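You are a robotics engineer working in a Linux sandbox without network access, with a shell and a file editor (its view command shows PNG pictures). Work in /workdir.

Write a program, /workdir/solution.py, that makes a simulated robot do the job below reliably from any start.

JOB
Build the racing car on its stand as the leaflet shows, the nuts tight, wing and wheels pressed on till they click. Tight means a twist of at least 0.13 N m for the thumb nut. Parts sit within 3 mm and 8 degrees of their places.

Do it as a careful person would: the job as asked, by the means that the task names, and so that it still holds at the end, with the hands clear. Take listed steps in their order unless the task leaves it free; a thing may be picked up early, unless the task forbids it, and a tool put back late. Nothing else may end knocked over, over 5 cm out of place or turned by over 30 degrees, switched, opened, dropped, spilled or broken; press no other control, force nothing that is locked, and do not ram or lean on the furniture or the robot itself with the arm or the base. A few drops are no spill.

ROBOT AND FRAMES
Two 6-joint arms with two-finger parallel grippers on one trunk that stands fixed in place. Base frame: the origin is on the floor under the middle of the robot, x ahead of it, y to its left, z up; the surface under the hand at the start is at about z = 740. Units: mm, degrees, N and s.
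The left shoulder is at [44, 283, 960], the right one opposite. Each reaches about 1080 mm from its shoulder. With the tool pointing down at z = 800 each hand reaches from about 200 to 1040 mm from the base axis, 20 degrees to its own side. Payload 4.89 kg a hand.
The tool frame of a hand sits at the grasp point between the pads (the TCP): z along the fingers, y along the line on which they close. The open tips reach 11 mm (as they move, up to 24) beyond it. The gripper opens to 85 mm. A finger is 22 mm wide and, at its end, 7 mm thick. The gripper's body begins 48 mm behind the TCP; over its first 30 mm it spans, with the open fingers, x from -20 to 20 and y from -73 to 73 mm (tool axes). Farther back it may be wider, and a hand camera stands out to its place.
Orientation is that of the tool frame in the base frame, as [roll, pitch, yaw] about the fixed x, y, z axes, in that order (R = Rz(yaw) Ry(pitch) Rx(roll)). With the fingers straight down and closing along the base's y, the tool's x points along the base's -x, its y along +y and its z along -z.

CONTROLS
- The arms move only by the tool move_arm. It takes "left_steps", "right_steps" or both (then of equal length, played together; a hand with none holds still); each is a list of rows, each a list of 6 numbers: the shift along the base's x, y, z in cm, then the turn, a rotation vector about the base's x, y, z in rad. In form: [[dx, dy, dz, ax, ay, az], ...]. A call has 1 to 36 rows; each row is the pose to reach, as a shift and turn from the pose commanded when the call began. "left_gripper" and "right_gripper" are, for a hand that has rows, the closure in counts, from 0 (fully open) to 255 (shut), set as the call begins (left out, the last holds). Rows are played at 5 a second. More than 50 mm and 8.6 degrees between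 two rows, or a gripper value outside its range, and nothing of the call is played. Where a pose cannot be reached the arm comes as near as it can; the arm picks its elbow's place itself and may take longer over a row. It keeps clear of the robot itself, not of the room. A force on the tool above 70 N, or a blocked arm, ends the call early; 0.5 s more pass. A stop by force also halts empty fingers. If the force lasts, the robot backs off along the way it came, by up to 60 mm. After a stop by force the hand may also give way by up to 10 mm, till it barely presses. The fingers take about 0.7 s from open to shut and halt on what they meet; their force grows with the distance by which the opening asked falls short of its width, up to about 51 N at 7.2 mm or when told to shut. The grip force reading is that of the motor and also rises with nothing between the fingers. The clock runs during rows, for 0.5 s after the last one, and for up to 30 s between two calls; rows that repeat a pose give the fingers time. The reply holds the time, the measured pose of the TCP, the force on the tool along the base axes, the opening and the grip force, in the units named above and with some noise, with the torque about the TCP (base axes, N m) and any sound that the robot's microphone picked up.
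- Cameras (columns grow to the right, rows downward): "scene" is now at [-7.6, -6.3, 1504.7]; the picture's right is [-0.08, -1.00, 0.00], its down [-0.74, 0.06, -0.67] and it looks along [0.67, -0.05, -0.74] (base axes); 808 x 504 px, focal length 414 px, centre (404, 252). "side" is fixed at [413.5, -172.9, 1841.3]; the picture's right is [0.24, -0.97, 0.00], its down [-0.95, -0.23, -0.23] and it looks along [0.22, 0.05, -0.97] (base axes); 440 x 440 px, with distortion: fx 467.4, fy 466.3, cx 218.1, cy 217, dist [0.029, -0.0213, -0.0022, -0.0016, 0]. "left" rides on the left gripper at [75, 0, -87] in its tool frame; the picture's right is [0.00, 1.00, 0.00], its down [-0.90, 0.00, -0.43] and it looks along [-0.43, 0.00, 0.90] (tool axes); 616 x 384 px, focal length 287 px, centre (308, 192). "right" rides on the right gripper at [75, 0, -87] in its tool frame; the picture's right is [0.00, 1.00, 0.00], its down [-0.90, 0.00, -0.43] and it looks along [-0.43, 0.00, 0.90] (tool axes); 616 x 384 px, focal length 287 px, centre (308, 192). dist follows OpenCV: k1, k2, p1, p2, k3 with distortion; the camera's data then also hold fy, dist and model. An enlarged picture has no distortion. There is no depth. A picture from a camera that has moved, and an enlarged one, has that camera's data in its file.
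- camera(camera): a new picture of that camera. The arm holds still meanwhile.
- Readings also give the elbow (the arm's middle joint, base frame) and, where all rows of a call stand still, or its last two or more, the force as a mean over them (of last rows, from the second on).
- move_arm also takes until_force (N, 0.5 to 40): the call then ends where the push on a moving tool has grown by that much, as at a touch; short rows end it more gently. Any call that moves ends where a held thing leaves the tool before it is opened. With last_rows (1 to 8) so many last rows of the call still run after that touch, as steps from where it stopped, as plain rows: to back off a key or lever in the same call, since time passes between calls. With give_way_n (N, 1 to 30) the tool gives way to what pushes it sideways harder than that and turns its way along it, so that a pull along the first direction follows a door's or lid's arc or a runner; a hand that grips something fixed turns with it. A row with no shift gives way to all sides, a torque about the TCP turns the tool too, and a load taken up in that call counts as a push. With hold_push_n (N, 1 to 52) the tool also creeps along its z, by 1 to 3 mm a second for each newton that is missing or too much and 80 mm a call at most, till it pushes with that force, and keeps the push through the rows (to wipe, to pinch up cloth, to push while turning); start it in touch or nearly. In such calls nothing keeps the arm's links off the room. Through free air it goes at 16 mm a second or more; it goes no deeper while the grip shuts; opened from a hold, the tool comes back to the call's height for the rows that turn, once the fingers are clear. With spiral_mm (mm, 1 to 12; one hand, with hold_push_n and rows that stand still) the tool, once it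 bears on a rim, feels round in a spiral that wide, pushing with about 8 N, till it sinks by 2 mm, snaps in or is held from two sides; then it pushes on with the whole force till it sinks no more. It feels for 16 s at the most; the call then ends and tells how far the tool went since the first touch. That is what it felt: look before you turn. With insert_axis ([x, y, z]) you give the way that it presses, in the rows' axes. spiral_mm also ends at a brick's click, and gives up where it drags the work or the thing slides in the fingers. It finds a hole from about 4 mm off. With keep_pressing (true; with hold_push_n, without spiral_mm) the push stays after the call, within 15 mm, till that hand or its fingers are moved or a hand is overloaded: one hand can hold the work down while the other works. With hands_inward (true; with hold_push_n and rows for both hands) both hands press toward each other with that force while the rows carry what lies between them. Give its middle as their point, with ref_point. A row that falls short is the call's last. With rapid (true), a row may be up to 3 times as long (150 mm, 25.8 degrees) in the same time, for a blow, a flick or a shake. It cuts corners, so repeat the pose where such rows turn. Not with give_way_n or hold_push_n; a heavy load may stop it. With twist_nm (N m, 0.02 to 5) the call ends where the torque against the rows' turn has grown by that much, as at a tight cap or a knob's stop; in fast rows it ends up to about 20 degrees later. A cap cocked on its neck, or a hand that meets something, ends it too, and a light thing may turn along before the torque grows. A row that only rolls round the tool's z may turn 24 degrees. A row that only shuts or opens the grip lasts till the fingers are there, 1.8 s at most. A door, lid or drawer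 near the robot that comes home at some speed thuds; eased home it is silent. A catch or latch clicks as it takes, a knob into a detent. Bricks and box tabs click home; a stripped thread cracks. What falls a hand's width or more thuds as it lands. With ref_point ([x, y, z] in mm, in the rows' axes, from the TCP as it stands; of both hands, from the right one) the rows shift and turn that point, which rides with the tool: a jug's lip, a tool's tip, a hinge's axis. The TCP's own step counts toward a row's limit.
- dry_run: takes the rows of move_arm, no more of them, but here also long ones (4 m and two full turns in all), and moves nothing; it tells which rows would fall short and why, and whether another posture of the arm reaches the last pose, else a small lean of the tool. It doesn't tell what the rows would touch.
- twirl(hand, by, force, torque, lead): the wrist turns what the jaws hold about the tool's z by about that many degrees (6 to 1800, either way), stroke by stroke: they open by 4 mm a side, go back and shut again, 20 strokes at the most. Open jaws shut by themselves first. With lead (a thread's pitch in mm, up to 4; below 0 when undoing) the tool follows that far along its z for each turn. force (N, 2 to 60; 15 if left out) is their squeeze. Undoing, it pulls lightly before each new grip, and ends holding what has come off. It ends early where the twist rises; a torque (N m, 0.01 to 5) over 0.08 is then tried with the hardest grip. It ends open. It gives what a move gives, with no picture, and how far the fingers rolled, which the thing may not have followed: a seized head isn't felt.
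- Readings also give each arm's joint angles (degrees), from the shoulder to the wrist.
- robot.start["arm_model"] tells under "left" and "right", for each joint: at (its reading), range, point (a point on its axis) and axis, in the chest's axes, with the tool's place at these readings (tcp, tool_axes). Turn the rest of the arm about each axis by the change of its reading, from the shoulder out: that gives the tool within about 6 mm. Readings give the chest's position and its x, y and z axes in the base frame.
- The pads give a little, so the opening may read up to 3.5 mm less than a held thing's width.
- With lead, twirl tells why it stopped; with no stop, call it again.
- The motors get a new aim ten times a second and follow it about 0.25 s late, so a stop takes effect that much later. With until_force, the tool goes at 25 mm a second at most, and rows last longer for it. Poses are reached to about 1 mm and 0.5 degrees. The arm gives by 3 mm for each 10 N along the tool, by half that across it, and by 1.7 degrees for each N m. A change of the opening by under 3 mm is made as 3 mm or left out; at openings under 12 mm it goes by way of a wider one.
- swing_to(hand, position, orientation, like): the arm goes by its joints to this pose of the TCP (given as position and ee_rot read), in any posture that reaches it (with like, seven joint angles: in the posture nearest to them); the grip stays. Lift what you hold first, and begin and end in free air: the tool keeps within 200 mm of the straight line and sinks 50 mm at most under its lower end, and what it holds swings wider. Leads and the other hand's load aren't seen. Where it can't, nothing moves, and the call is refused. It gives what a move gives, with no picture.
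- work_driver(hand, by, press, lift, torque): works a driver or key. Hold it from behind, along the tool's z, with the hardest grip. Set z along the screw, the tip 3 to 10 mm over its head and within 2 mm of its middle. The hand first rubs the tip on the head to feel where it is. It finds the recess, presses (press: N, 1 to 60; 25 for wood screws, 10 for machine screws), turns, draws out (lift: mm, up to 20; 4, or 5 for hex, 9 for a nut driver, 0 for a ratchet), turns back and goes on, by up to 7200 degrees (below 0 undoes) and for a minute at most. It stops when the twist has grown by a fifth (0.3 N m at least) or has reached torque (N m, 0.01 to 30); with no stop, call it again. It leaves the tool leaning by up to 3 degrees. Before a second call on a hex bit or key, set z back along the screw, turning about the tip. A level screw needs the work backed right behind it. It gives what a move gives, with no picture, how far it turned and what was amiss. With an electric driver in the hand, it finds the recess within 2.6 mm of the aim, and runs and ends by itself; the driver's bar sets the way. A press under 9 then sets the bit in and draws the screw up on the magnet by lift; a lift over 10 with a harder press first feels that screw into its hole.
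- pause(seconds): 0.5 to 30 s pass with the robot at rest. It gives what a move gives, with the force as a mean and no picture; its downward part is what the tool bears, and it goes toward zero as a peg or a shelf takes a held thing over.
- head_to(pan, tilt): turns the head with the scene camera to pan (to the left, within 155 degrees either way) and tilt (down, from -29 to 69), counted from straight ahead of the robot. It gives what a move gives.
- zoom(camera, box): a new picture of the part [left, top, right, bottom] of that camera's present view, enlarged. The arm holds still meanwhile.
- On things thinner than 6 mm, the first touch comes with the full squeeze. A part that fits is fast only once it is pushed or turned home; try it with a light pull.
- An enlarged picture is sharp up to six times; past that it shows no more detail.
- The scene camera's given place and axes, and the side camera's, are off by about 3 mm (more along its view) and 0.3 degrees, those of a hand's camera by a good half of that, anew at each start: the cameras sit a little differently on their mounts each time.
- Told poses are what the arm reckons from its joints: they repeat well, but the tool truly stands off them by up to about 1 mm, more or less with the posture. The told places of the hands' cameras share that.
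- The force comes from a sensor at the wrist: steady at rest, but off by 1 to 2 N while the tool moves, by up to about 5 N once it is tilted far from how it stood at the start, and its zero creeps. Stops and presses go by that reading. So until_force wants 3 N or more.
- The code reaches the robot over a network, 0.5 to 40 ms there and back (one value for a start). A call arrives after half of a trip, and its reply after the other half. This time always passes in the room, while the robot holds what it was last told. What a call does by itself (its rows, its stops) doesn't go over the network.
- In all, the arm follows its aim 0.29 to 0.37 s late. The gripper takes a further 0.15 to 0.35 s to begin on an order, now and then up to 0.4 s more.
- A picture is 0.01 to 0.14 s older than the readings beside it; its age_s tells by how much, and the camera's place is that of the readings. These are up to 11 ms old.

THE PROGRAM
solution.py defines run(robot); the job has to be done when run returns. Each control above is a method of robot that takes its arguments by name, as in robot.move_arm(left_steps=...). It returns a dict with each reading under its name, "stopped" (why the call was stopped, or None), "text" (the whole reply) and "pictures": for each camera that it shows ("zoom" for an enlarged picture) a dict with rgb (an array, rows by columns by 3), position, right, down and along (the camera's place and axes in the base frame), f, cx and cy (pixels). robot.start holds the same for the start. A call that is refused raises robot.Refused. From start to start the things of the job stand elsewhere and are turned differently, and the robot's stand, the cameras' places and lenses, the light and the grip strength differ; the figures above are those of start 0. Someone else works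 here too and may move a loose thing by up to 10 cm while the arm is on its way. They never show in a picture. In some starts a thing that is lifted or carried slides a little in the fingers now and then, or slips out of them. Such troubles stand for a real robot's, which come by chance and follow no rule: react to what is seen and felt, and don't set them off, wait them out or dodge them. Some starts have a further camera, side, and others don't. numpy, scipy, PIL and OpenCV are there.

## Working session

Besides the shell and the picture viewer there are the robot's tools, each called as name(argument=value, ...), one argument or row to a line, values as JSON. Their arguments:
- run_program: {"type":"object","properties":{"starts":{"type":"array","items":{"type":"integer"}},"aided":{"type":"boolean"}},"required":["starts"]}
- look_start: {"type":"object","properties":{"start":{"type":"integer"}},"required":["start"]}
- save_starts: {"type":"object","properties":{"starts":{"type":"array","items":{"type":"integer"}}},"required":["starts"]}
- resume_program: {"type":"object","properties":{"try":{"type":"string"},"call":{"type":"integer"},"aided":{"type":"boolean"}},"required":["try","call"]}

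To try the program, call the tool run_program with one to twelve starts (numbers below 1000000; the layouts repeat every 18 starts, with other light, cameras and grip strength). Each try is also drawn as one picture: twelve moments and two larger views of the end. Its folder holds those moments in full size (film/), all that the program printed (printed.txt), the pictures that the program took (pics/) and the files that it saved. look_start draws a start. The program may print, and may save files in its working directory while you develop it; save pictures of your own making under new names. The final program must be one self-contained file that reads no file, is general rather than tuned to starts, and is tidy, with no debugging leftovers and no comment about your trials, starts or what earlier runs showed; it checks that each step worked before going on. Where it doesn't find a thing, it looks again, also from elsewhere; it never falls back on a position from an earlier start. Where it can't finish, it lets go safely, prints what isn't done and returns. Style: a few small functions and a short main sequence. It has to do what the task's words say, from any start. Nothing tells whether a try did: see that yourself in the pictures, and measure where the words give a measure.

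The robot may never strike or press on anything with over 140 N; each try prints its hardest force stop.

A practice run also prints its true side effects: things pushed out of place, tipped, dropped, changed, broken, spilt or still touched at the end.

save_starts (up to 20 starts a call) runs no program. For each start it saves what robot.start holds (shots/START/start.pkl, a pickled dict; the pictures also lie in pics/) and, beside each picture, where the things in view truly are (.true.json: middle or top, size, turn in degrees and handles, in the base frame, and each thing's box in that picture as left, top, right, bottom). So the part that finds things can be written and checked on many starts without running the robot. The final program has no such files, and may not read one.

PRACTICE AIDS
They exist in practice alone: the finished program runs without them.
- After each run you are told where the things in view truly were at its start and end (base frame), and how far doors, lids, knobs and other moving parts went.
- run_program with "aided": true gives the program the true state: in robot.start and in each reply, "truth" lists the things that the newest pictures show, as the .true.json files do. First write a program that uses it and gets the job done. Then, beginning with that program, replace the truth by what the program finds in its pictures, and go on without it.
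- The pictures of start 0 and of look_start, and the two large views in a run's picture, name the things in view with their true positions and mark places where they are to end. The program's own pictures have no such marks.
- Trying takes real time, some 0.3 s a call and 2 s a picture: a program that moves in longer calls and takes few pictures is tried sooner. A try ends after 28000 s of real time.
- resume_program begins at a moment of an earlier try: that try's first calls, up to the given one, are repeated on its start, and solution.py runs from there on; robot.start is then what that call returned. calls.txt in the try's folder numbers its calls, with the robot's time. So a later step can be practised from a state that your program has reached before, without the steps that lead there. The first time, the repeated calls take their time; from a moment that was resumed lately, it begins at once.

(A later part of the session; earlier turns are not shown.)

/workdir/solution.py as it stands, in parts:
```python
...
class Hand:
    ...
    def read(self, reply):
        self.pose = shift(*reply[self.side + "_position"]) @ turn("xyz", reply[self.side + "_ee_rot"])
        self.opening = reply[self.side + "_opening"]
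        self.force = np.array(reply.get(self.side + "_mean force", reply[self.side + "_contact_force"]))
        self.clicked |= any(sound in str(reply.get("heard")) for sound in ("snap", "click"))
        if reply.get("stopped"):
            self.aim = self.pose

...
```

View /workdir/runs/081_start162/film.png

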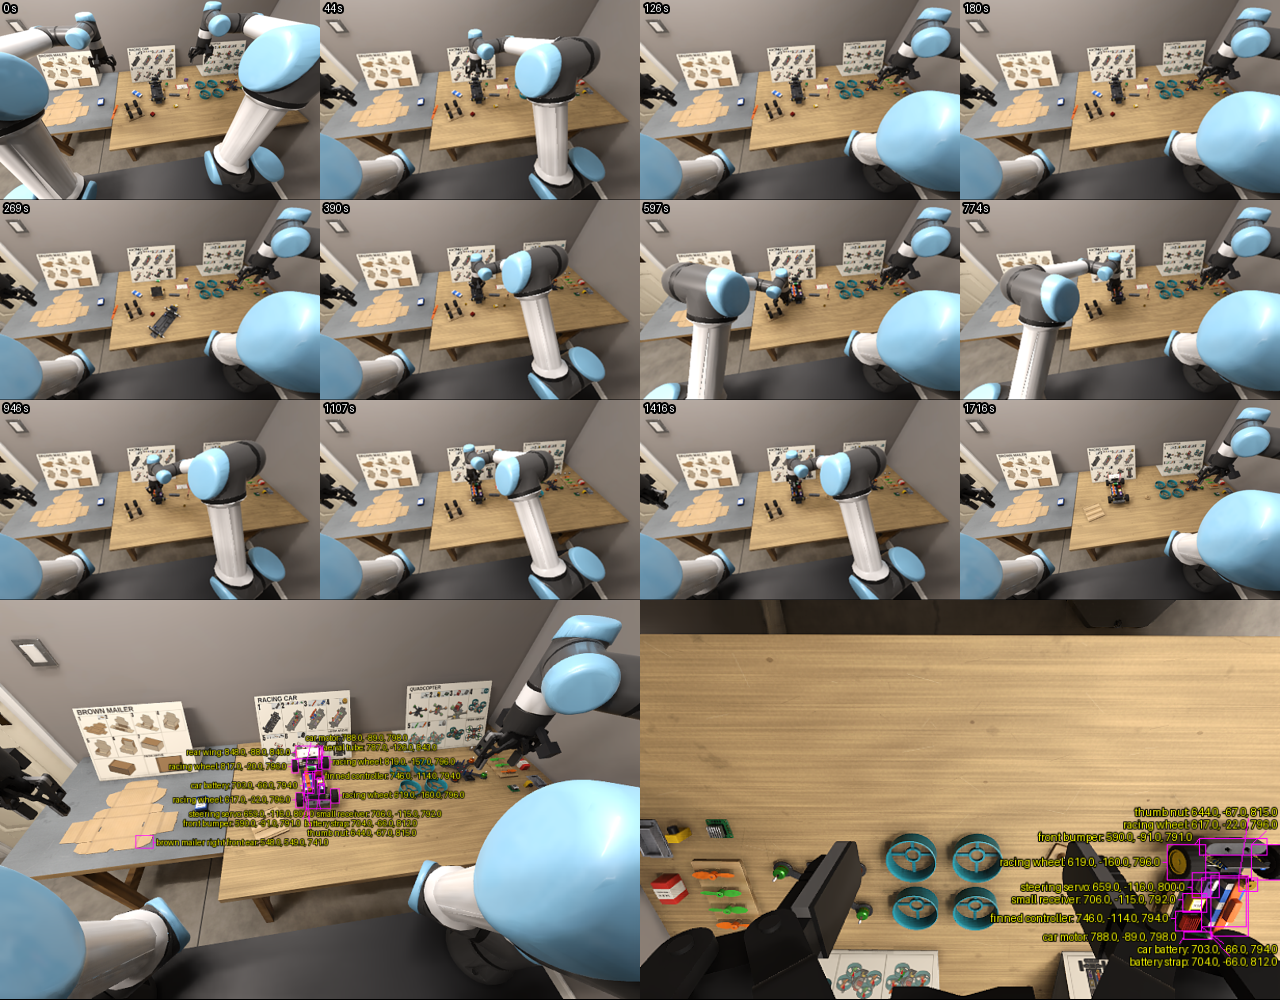

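run_program(
  starts=[166,167,168,169,170,174],
)

```text
start 166: the program ran to its end; ended at 1530 s after 721 calls; force stops 0; side effects: none; picture: runs/082_start166/film.png
truly, at the start (base frame, mm): car battery middle [867.0, 178.0, 751.0], turned 83.0 degrees; finned controller middle [781.0, -102.0, 751.0], turned -162.0 degrees; small receiver middle [881.0, 76.0, 749.0], turned 99.0 degrees; steering servo middle [652.0, -87.0, 757.0], turned -113.0 degrees; car motor middle [732.0, -82.0, 753.0], turned -97.0 degrees; battery strap middle [684.0, 187.0, 747.0], turned 114.0 degrees; front bumper middle [534.0, 150.0, 748.0], turned -33.0 degrees; aerial tube middle [755.0, -222.0, 808.0], turned -128.0 degrees; racing wheel middle [658.0, 347.0, 776.0], turned 0.0 degrees; racing wheel middle [657.0, 279.0, 776.0], turned 180.0 degrees; racing wheel middle [742.0, 347.0, 776.0], turned 0.0 degrees; racing wheel middle [741.0, 279.0, 776.0], turned 180.0 degrees; thumb nut middle [823.0, -236.0, 746.0], turned -101.0 degrees; thumb nut middle [474.0, -216.0, 746.0], turned 57.0 degrees; rear wing middle [904.0, -32.0, 750.0], turned -95.0 degrees; aerial block middle [755.0, -222.0, 751.0], turned -128.0 degrees
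truly, at the end (base frame, mm): car battery middle [754.0, 84.0, 794.0], turned 91.0 degrees; finned controller middle [796.0, 35.0, 794.0], turned -89.0 degrees; small receiver middle [756.0, 34.0, 792.0], turned -89.0 degrees; steering servo middle [709.0, 34.0, 800.0], turned -89.0 degrees; car motor middle [837.0, 61.0, 798.0], turned -89.0 degrees; battery strap middle [754.0, 84.0, 812.0], turned 91.0 degrees; front bumper middle [640.0, 58.0, 791.0], turned -89.0 degrees; aerial tube middle [837.0, 24.0, 843.0], turned -121.0 degrees; racing wheel middle [867.0, 130.0, 796.0], turned 1.0 degrees; racing wheel middle [669.0, -10.0, 796.0], turned -179.0 degrees; racing wheel middle [667.0, 128.0, 796.0], turned 1.0 degrees; racing wheel middle [869.0, -7.0, 796.0], turned 1.0 degrees; thumb nut middle [812.0, 85.0, 815.0], turned -107.0 degrees; thumb nut middle [694.0, 83.0, 815.0], turned 55.0 degrees; rear wing middle [898.0, 62.0, 840.0], turned -89.0 degrees; brown mailer right front ear middle [598.0, 699.0, 741.0], turned to -0.0 degrees (shut 90.0, open 0.0)
truly, parts that move: brown mailer right front ear turns from 90 (shut) to 0 (open) degrees: -0 at the start, -0 to -0 on the way, -0 at the end
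Setback: the fingers missed the thumb nut.
The car is built.

start 167: the program ran to its end; ended at 1661 s after 827 calls; force stops 0; side effects: none; picture: runs/082_start167/film.png
truly, at the start (base frame, mm): car battery middle [838.0, 287.0, 751.0], turned 166.0 degrees; finned controller middle [618.0, -190.0, 751.0], turned -141.0 degrees; small receiver middle [474.0, -239.0, 749.0], turned -66.0 degrees; steering servo middle [551.0, -292.0, 757.0], turned 96.0 degrees; car motor middle [617.0, -126.0, 753.0], turned 138.0 degrees; battery strap middle [676.0, 310.0, 747.0], turned -76.0 degrees; front bumper middle [605.0, 80.0, 748.0], turned -177.0 degrees; aerial tube middle [701.0, -280.0, 808.0], turned -94.0 degrees; racing wheel middle [480.0, 274.0, 776.0], turned -17.0 degrees; racing wheel middle [460.0, 209.0, 776.0], turned 163.0 degrees; racing wheel middle [561.0, 249.0, 776.0], turned -17.0 degrees; racing wheel middle [541.0, 184.0, 776.0], turned 163.0 degrees; thumb nut middle [780.0, -47.0, 746.0], turned -168.0 degrees; thumb nut middle [407.0, -107.0, 746.0], turned -42.0 degrees; rear wing middle [701.0, -180.0, 750.0], turned 99.0 degrees; aerial block middle [701.0, -280.0, 751.0], turned -94.0 degrees
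truly, at the end (base frame, mm): car battery middle [653.0, 33.0, 794.0], turned 91.0 degrees; finned controller middle [696.0, -15.0, 794.0], turned -89.0 degrees; small receiver middle [656.0, -15.0, 792.0], turned -89.0 degrees; steering servo middle [609.0, -16.0, 800.0], turned -89.0 degrees; car motor middle [737.0, 11.0, 796.0], turned 90.0 degrees; battery strap middle [653.0, 34.0, 812.0], turned -89.0 degrees; front bumper middle [539.0, 9.0, 791.0], turned 91.0 degrees; aerial tube middle [737.0, -26.0, 843.0], turned -98.0 degrees; racing wheel middle [767.0, 80.0, 796.0], turned 1.0 degrees; racing wheel middle [568.0, -60.0, 796.0], turned -179.0 degrees; racing wheel middle [567.0, 78.0, 796.0], turned 1.0 degrees; racing wheel middle [768.0, -57.0, 796.0], turned -179.0 degrees; thumb nut middle [594.0, 33.0, 815.0], turned 176.0 degrees; thumb nut middle [712.0, 35.0, 815.0], turned -38.0 degrees; rear wing middle [797.0, 12.0, 840.0], turned -90.0 degrees; brown mailer right front ear middle [498.0, 649.0, 741.0], turned to -0.0 degrees (shut 90.0, open 0.0)
truly, parts that move: brown mailer right front ear turns from 90 (shut) to 0 (open) degrees: -0 at the start, -0 to -0 on the way, -0 at the end
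Setback: the chassis slipped out of the fingers.
Setback: the chassis slipped out of the fingers.
Setback: the fingers missed the chassis.
Setback: the motor slipped out of the fingers.
Setback: the strap slipped out of the fingers.
Setback: the aerial slipped out of the fingers.
The car is built.

start 168: the program ran to its end; ended at 1489 s after 718 calls; force stops 0; side effects: none; picture: runs/082_start168/film.png
truly, at the start (base frame, mm): car battery middle [923.0, 290.0, 751.0], turned 144.0 degrees; finned controller middle [518.0, -209.0, 751.0], turned -124.0 degrees; small receiver middle [614.0, -204.0, 749.0], turned 103.0 degrees; steering servo middle [718.0, -152.0, 757.0], turned -115.0 degrees; car motor middle [767.0, 35.0, 753.0], turned 42.0 degrees; battery strap middle [793.0, 219.0, 747.0], turned 150.0 degrees; front bumper middle [613.0, -134.0, 748.0], turned -153.0 degrees; aerial tube middle [782.0, -338.0, 808.0], turned -93.0 degrees; racing wheel middle [531.0, 193.0, 776.0], turned -4.0 degrees; racing wheel middle [527.0, 125.0, 776.0], turned 176.0 degrees; racing wheel middle [615.0, 188.0, 776.0], turned -4.0 degrees; racing wheel middle [611.0, 120.0, 776.0], turned 176.0 degrees; thumb nut middle [999.0, -289.0, 746.0], turned 115.0 degrees; rear wing middle [803.0, -242.0, 750.0], turned 89.0 degrees; wheel board middle [570.0, 157.0, 746.0], turned -94.0 degrees; car chassis middle [764.0, -40.0, 811.0], turned -90.0 degrees
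truly, at the end (base frame, mm): car battery middle [753.0, -16.0, 794.0], turned 91.0 degrees; finned controller middle [797.0, -64.0, 794.0], turned -89.0 degrees; small receiver middle [757.0, -65.0, 792.0], turned -89.0 degrees; steering servo middle [710.0, -66.0, 800.0], turned -89.0 degrees; car motor middle [838.0, -39.0, 798.0], turned 91.0 degrees; battery strap middle [753.0, -16.0, 812.0], turned 91.0 degrees; front bumper middle [639.0, -42.0, 791.0], turned -89.0 degrees; aerial tube middle [837.0, -76.0, 843.0], turned -70.0 degrees; racing wheel middle [867.0, 30.0, 796.0], turned -179.0 degrees; racing wheel middle [669.0, -110.0, 796.0], turned -179.0 degrees; racing wheel middle [667.0, 27.0, 796.0], turned 1.0 degrees; racing wheel middle [869.0, -107.0, 796.0], turned -179.0 degrees; thumb nut middle [694.0, -17.0, 815.0], turned 166.0 degrees; thumb nut middle [812.0, -15.0, 815.0], turned 112.0 degrees; rear wing middle [898.0, -38.0, 840.0], turned -89.0 degrees; brown mailer right front ear middle [598.0, 599.0, 741.0], turned to -0.0 degrees (shut 90.0, open 0.0)
truly, parts that move: brown mailer right front ear turns from 90 (shut) to 0 (open) degrees: -0 at the start, -0 to -0 on the way, -0 at the end; brown mailer front wall turns from 90 (shut) to 0 (open) degrees: 0 at the start, 0 to 0 on the way, 0 at the end
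Setback: the receiver slipped out of the fingers.
The car is built.

start 169: the program ran to its end; ended at 1245 s after 612 calls; force stops 0; side effects: none; picture: runs/082_start169/film.png
truly, at the start (base frame, mm): car battery middle [623.0, 29.0, 751.0], turned -1.0 degrees; finned controller middle [748.0, -11.0, 751.0], turned 79.0 degrees; small receiver middle [692.0, -245.0, 749.0], turned -70.0 degrees; steering servo middle [623.0, -190.0, 757.0], turned -117.0 degrees; car motor middle [788.0, 48.0, 753.0], turned 155.0 degrees; battery strap middle [668.0, 240.0, 747.0], turned -179.0 degrees; front bumper middle [513.0, -69.0, 748.0], turned -16.0 degrees; aerial tube middle [624.0, -375.0, 808.0], turned -103.0 degrees; racing wheel middle [403.0, 89.0, 776.0], turned 25.0 degrees; racing wheel middle [432.0, 28.0, 776.0], turned -155.0 degrees; racing wheel middle [479.0, 125.0, 776.0], turned 25.0 degrees; racing wheel middle [508.0, 64.0, 776.0], turned -155.0 degrees; thumb nut middle [646.0, -298.0, 746.0], turned -85.0 degrees; thumb nut middle [525.0, -220.0, 746.0], turned 127.0 degrees; rear wing middle [781.0, -257.0, 750.0], turned -108.0 degrees; aerial block middle [624.0, -375.0, 751.0], turned -103.0 degrees
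truly, at the end (base frame, mm): car battery middle [655.0, -66.0, 794.0], turned 91.0 degrees; finned controller middle [698.0, -114.0, 794.0], turned 91.0 degrees; small receiver middle [658.0, -114.0, 792.0], turned -89.0 degrees; steering servo middle [611.0, -115.0, 800.0], turned -89.0 degrees; car motor middle [739.0, -89.0, 798.0], turned 91.0 degrees; battery strap middle [655.0, -66.0, 812.0], turned -89.0 degrees; front bumper middle [541.0, -92.0, 791.0], turned 91.0 degrees; aerial tube middle [739.0, -126.0, 843.0], turned -89.0 degrees; racing wheel middle [568.0, -22.0, 796.0], turned 1.0 degrees; racing wheel middle [770.0, -157.0, 796.0], turned -179.0 degrees; racing wheel middle [768.0, -20.0, 796.0], turned 1.0 degrees; racing wheel middle [570.0, -160.0, 796.0], turned -179.0 degrees; thumb nut middle [714.0, -65.0, 815.0], turned -73.0 degrees; thumb nut middle [596.0, -67.0, 815.0], turned 131.0 degrees; rear wing middle [799.0, -88.0, 840.0], turned -89.0 degrees; brown mailer right front ear middle [498.0, 549.0, 741.0], turned to -0.0 degrees (shut 90.0, open 0.0)
truly, parts that move: brown mailer right front ear turns from 90 (shut) to 0 (open) degrees: -0 at the start, -0 to -0 on the way, -0 at the end
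The car is built.

start 170: the program ran to its end; ended at 1249 s after 571 calls; force stops 0; side effects: none; picture: runs/082_start170/film.png
truly, at the start (base frame, mm): car battery middle [731.0, 342.0, 751.0], turned -8.0 degrees; finned controller middle [692.0, 237.0, 751.0], turned -126.0 degrees; small receiver middle [647.0, 32.0, 749.0], turned -89.0 degrees; steering servo middle [390.0, 123.0, 757.0], turned -82.0 degrees; car motor middle [564.0, -14.0, 753.0], turned -169.0 degrees; battery strap middle [823.0, 406.0, 747.0], turned 12.0 degrees; front bumper middle [480.0, 39.0, 748.0], turned -100.0 degrees; aerial tube middle [676.0, -78.0, 808.0], turned -125.0 degrees; racing wheel middle [474.0, 278.0, 776.0], turned 26.0 degrees; racing wheel middle [504.0, 217.0, 776.0], turned -154.0 degrees; racing wheel middle [550.0, 315.0, 776.0], turned 26.0 degrees; racing wheel middle [580.0, 253.0, 776.0], turned -154.0 degrees; thumb nut middle [526.0, 33.0, 746.0], turned 115.0 degrees; thumb nut middle [550.0, -99.0, 746.0], turned 109.0 degrees; rear wing middle [748.0, -172.0, 750.0], turned 87.0 degrees; mended receiver middle [590.0, 566.0, 752.0], turned -86.0 degrees
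truly, at the end (base frame, mm): car battery middle [601.0, 134.0, 794.0], turned -89.0 degrees; finned controller middle [644.0, 85.0, 794.0], turned -89.0 degrees; small receiver middle [604.0, 85.0, 792.0], turned -89.0 degrees; steering servo middle [557.0, 84.0, 800.0], turned -89.0 degrees; car motor middle [686.0, 111.0, 798.0], turned -89.0 degrees; battery strap middle [601.0, 134.0, 812.0], turned 91.0 degrees; front bumper middle [488.0, 108.0, 791.0], turned -89.0 degrees; aerial tube middle [685.0, 74.0, 843.0], turned -110.0 degrees; racing wheel middle [515.0, 177.0, 796.0], turned 1.0 degrees; racing wheel middle [716.0, 43.0, 796.0], turned 1.0 degrees; racing wheel middle [715.0, 180.0, 796.0], turned 1.0 degrees; racing wheel middle [516.0, 40.0, 796.0], turned -179.0 degrees; thumb nut middle [660.0, 135.0, 815.0], turned -6.0 degrees; thumb nut middle [542.0, 133.0, 815.0], turned 129.0 degrees; rear wing middle [746.0, 112.0, 840.0], turned -89.0 degrees; propeller duct middle [545.0, -408.0, 754.0], turned -90.0 degrees
The car is built.

start 174: the program ran to its end; ended at 1622 s after 780 calls; force stops 0; side effects: none; picture: runs/082_start174/film.png
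truly, at the start (base frame, mm): car battery middle [809.0, 337.0, 751.0], turned -91.0 degrees; finned controller middle [466.0, -59.0, 751.0], turned 9.0 degrees; small receiver middle [902.0, -6.0, 749.0], turned -132.0 degrees; steering servo middle [580.0, 55.0, 757.0], turned 44.0 degrees; car motor middle [770.0, 216.0, 753.0], turned -31.0 degrees; battery strap middle [869.0, 234.0, 747.0], turned 45.0 degrees; front bumper middle [830.0, -31.0, 748.0], turned -120.0 degrees; aerial tube middle [867.0, -168.0, 808.0], turned -125.0 degrees; racing wheel middle [548.0, 216.0, 776.0], turned 16.0 degrees; racing wheel middle [566.0, 150.0, 776.0], turned -164.0 degrees; racing wheel middle [629.0, 238.0, 776.0], turned 16.0 degrees; racing wheel middle [647.0, 173.0, 776.0], turned -164.0 degrees; thumb nut middle [551.0, -98.0, 746.0], turned 41.0 degrees; thumb nut middle [522.0, -176.0, 746.0], turned 91.0 degrees; rear wing middle [698.0, -48.0, 750.0], turned 160.0 degrees; wheel board middle [597.0, 194.0, 746.0], turned -74.0 degrees
truly, at the end (base frame, mm): car battery middle [753.0, 84.0, 794.0], turned -89.0 degrees; finned controller middle [796.0, 35.0, 794.0], turned -89.0 degrees; small receiver middle [756.0, 35.0, 792.0], turned -89.0 degrees; steering servo middle [709.0, 34.0, 800.0], turned -89.0 degrees; car motor middle [838.0, 61.0, 798.0], turned -89.0 degrees; battery strap middle [753.0, 84.0, 812.0], turned 91.0 degrees; front bumper middle [640.0, 59.0, 791.0], turned 91.0 degrees; aerial tube middle [837.0, 24.0, 843.0], turned -123.0 degrees; racing wheel middle [667.0, 128.0, 796.0], turned 1.0 degrees; racing wheel middle [869.0, -7.0, 796.0], turned -179.0 degrees; racing wheel middle [867.0, 131.0, 796.0], turned -179.0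 degrees; racing wheel middle [669.0, -10.0, 796.0], turned -179.0 degrees; thumb nut middle [694.0, 83.0, 815.0], turned 46.0 degrees; thumb nut middle [812.0, 85.0, 815.0], turned 104.0 degrees; rear wing middle [898.0, 62.0, 840.0], turned -89.0 degrees; brown mailer right front ear middle [598.0, 699.0, 741.0], turned to -0.0 degrees (shut 90.0, open 0.0)
truly, parts that move: brown mailer right front ear turns from 90 (shut) to 0 (open) degrees: -0 at the start, -0 to -0 on the way, -0 at the end
Setback: the car stands askew.
Setback: the car stands askew.
Setback: the left arm did not arrive.
The car is built.
```

```bash
cd /workdir; python3 - <<'E'
s=open('dev/ends.py').read()
a=s.index('E={'); b=s.index('for s,t')
exec(s[:a]+'''E={166:"754 84 796 35 756 34 709 34 837 61 754 84 640 58 837 24 898 62 694 83 812 85 867 130 869 -7 667 128 669 -10",
167:"653 33 696 -15 656 -15 609 -16 737 11 653 34 539 9 737 -26 797 12 594 33 712 35 767 80 768 -57 567 78 568 -60",
168:"753 -16 797 -64 757 -65 710 -66 838 -39 753 -16 639 -42 837 -76 898 -38 694 -17 812 -15 867 30 869 -107 667 27 669 -110",
169:"655 -66 698 -114 658 -114 611 -115 739 -89 655 -66 541 -92 739 -126 799 -88 596 -67 714 -65 768 -20 770 -157 568 -22 570 -160",
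170:"601 134 644 85 604 85 557 84 686 111 601 134 488 108 685 74 746 112 542 133 660 135 715 180 716 43 515 177 516 40",
174:"753 84 796 35 756 35 709 34 838 61 753 84 640 59 837 24 898 62 694 83 812 85 867 131 869 -7 667 128 669 -10"}
'''+s[b:])
E
cmp solution.py runs/082_start174/solution.py && echo same; cat runs/08[012]_*/printed.txt | sort | uniq -c; grep -l slipped runs/08[012]_*/printed.txt | wc -l
```

```text
166 worst part 0.9 mm; car on stand 0.8 mm, 0.8 deg
167 worst part 0.9 mm; car on stand 0.4 mm, 0.7 deg
168 worst part 0.9 mm; car on stand 0.8 mm, 0.9 deg
169 worst part 1.0 mm; car on stand 2.2 mm, 0.8 deg
170 worst part 0.6 mm; car on stand 1.4 mm, 0.8 deg
174 worst part 0.7 mm; car on stand 0.7 mm, 0.8 deg
same
      1 Setback: the aerial slipped out of the fingers.
      2 Setback: the car stands askew.
      2 Setback: the chassis slipped out of the fingers.
      1 Setback: the fingers missed the battery.
      1 Setback: the fingers missed the chassis.
      2 Setback: the fingers missed the controller.
      1 Setback: the fingers missed the thumb nut.
      1 Setback: the left arm did not arrive.
      1 Setback: the motor is no longer where it was.
      2 Setback: the motor slipped out of the fingers.
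      1 Setback: the receiver slipped out of the fingers.
      1 Setback: the strap slipped out of the fingers.
      1 Setback: the thumb nut does not go in.
      2 Setback: the wheel slipped out of the fingers.
     18 The car is built.
5
```

View /workdir/runs/082_start167/film.png

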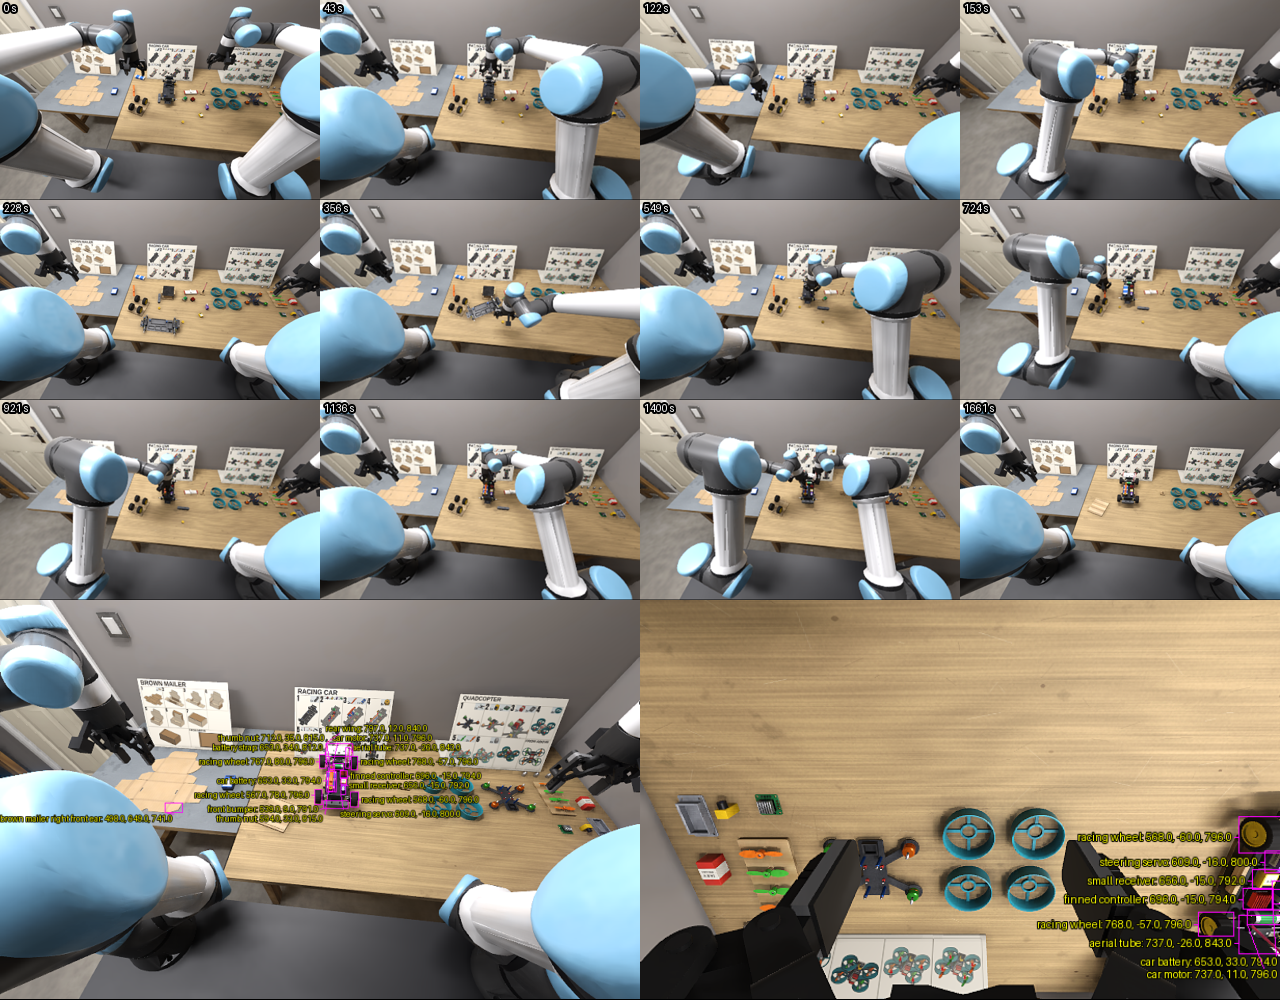

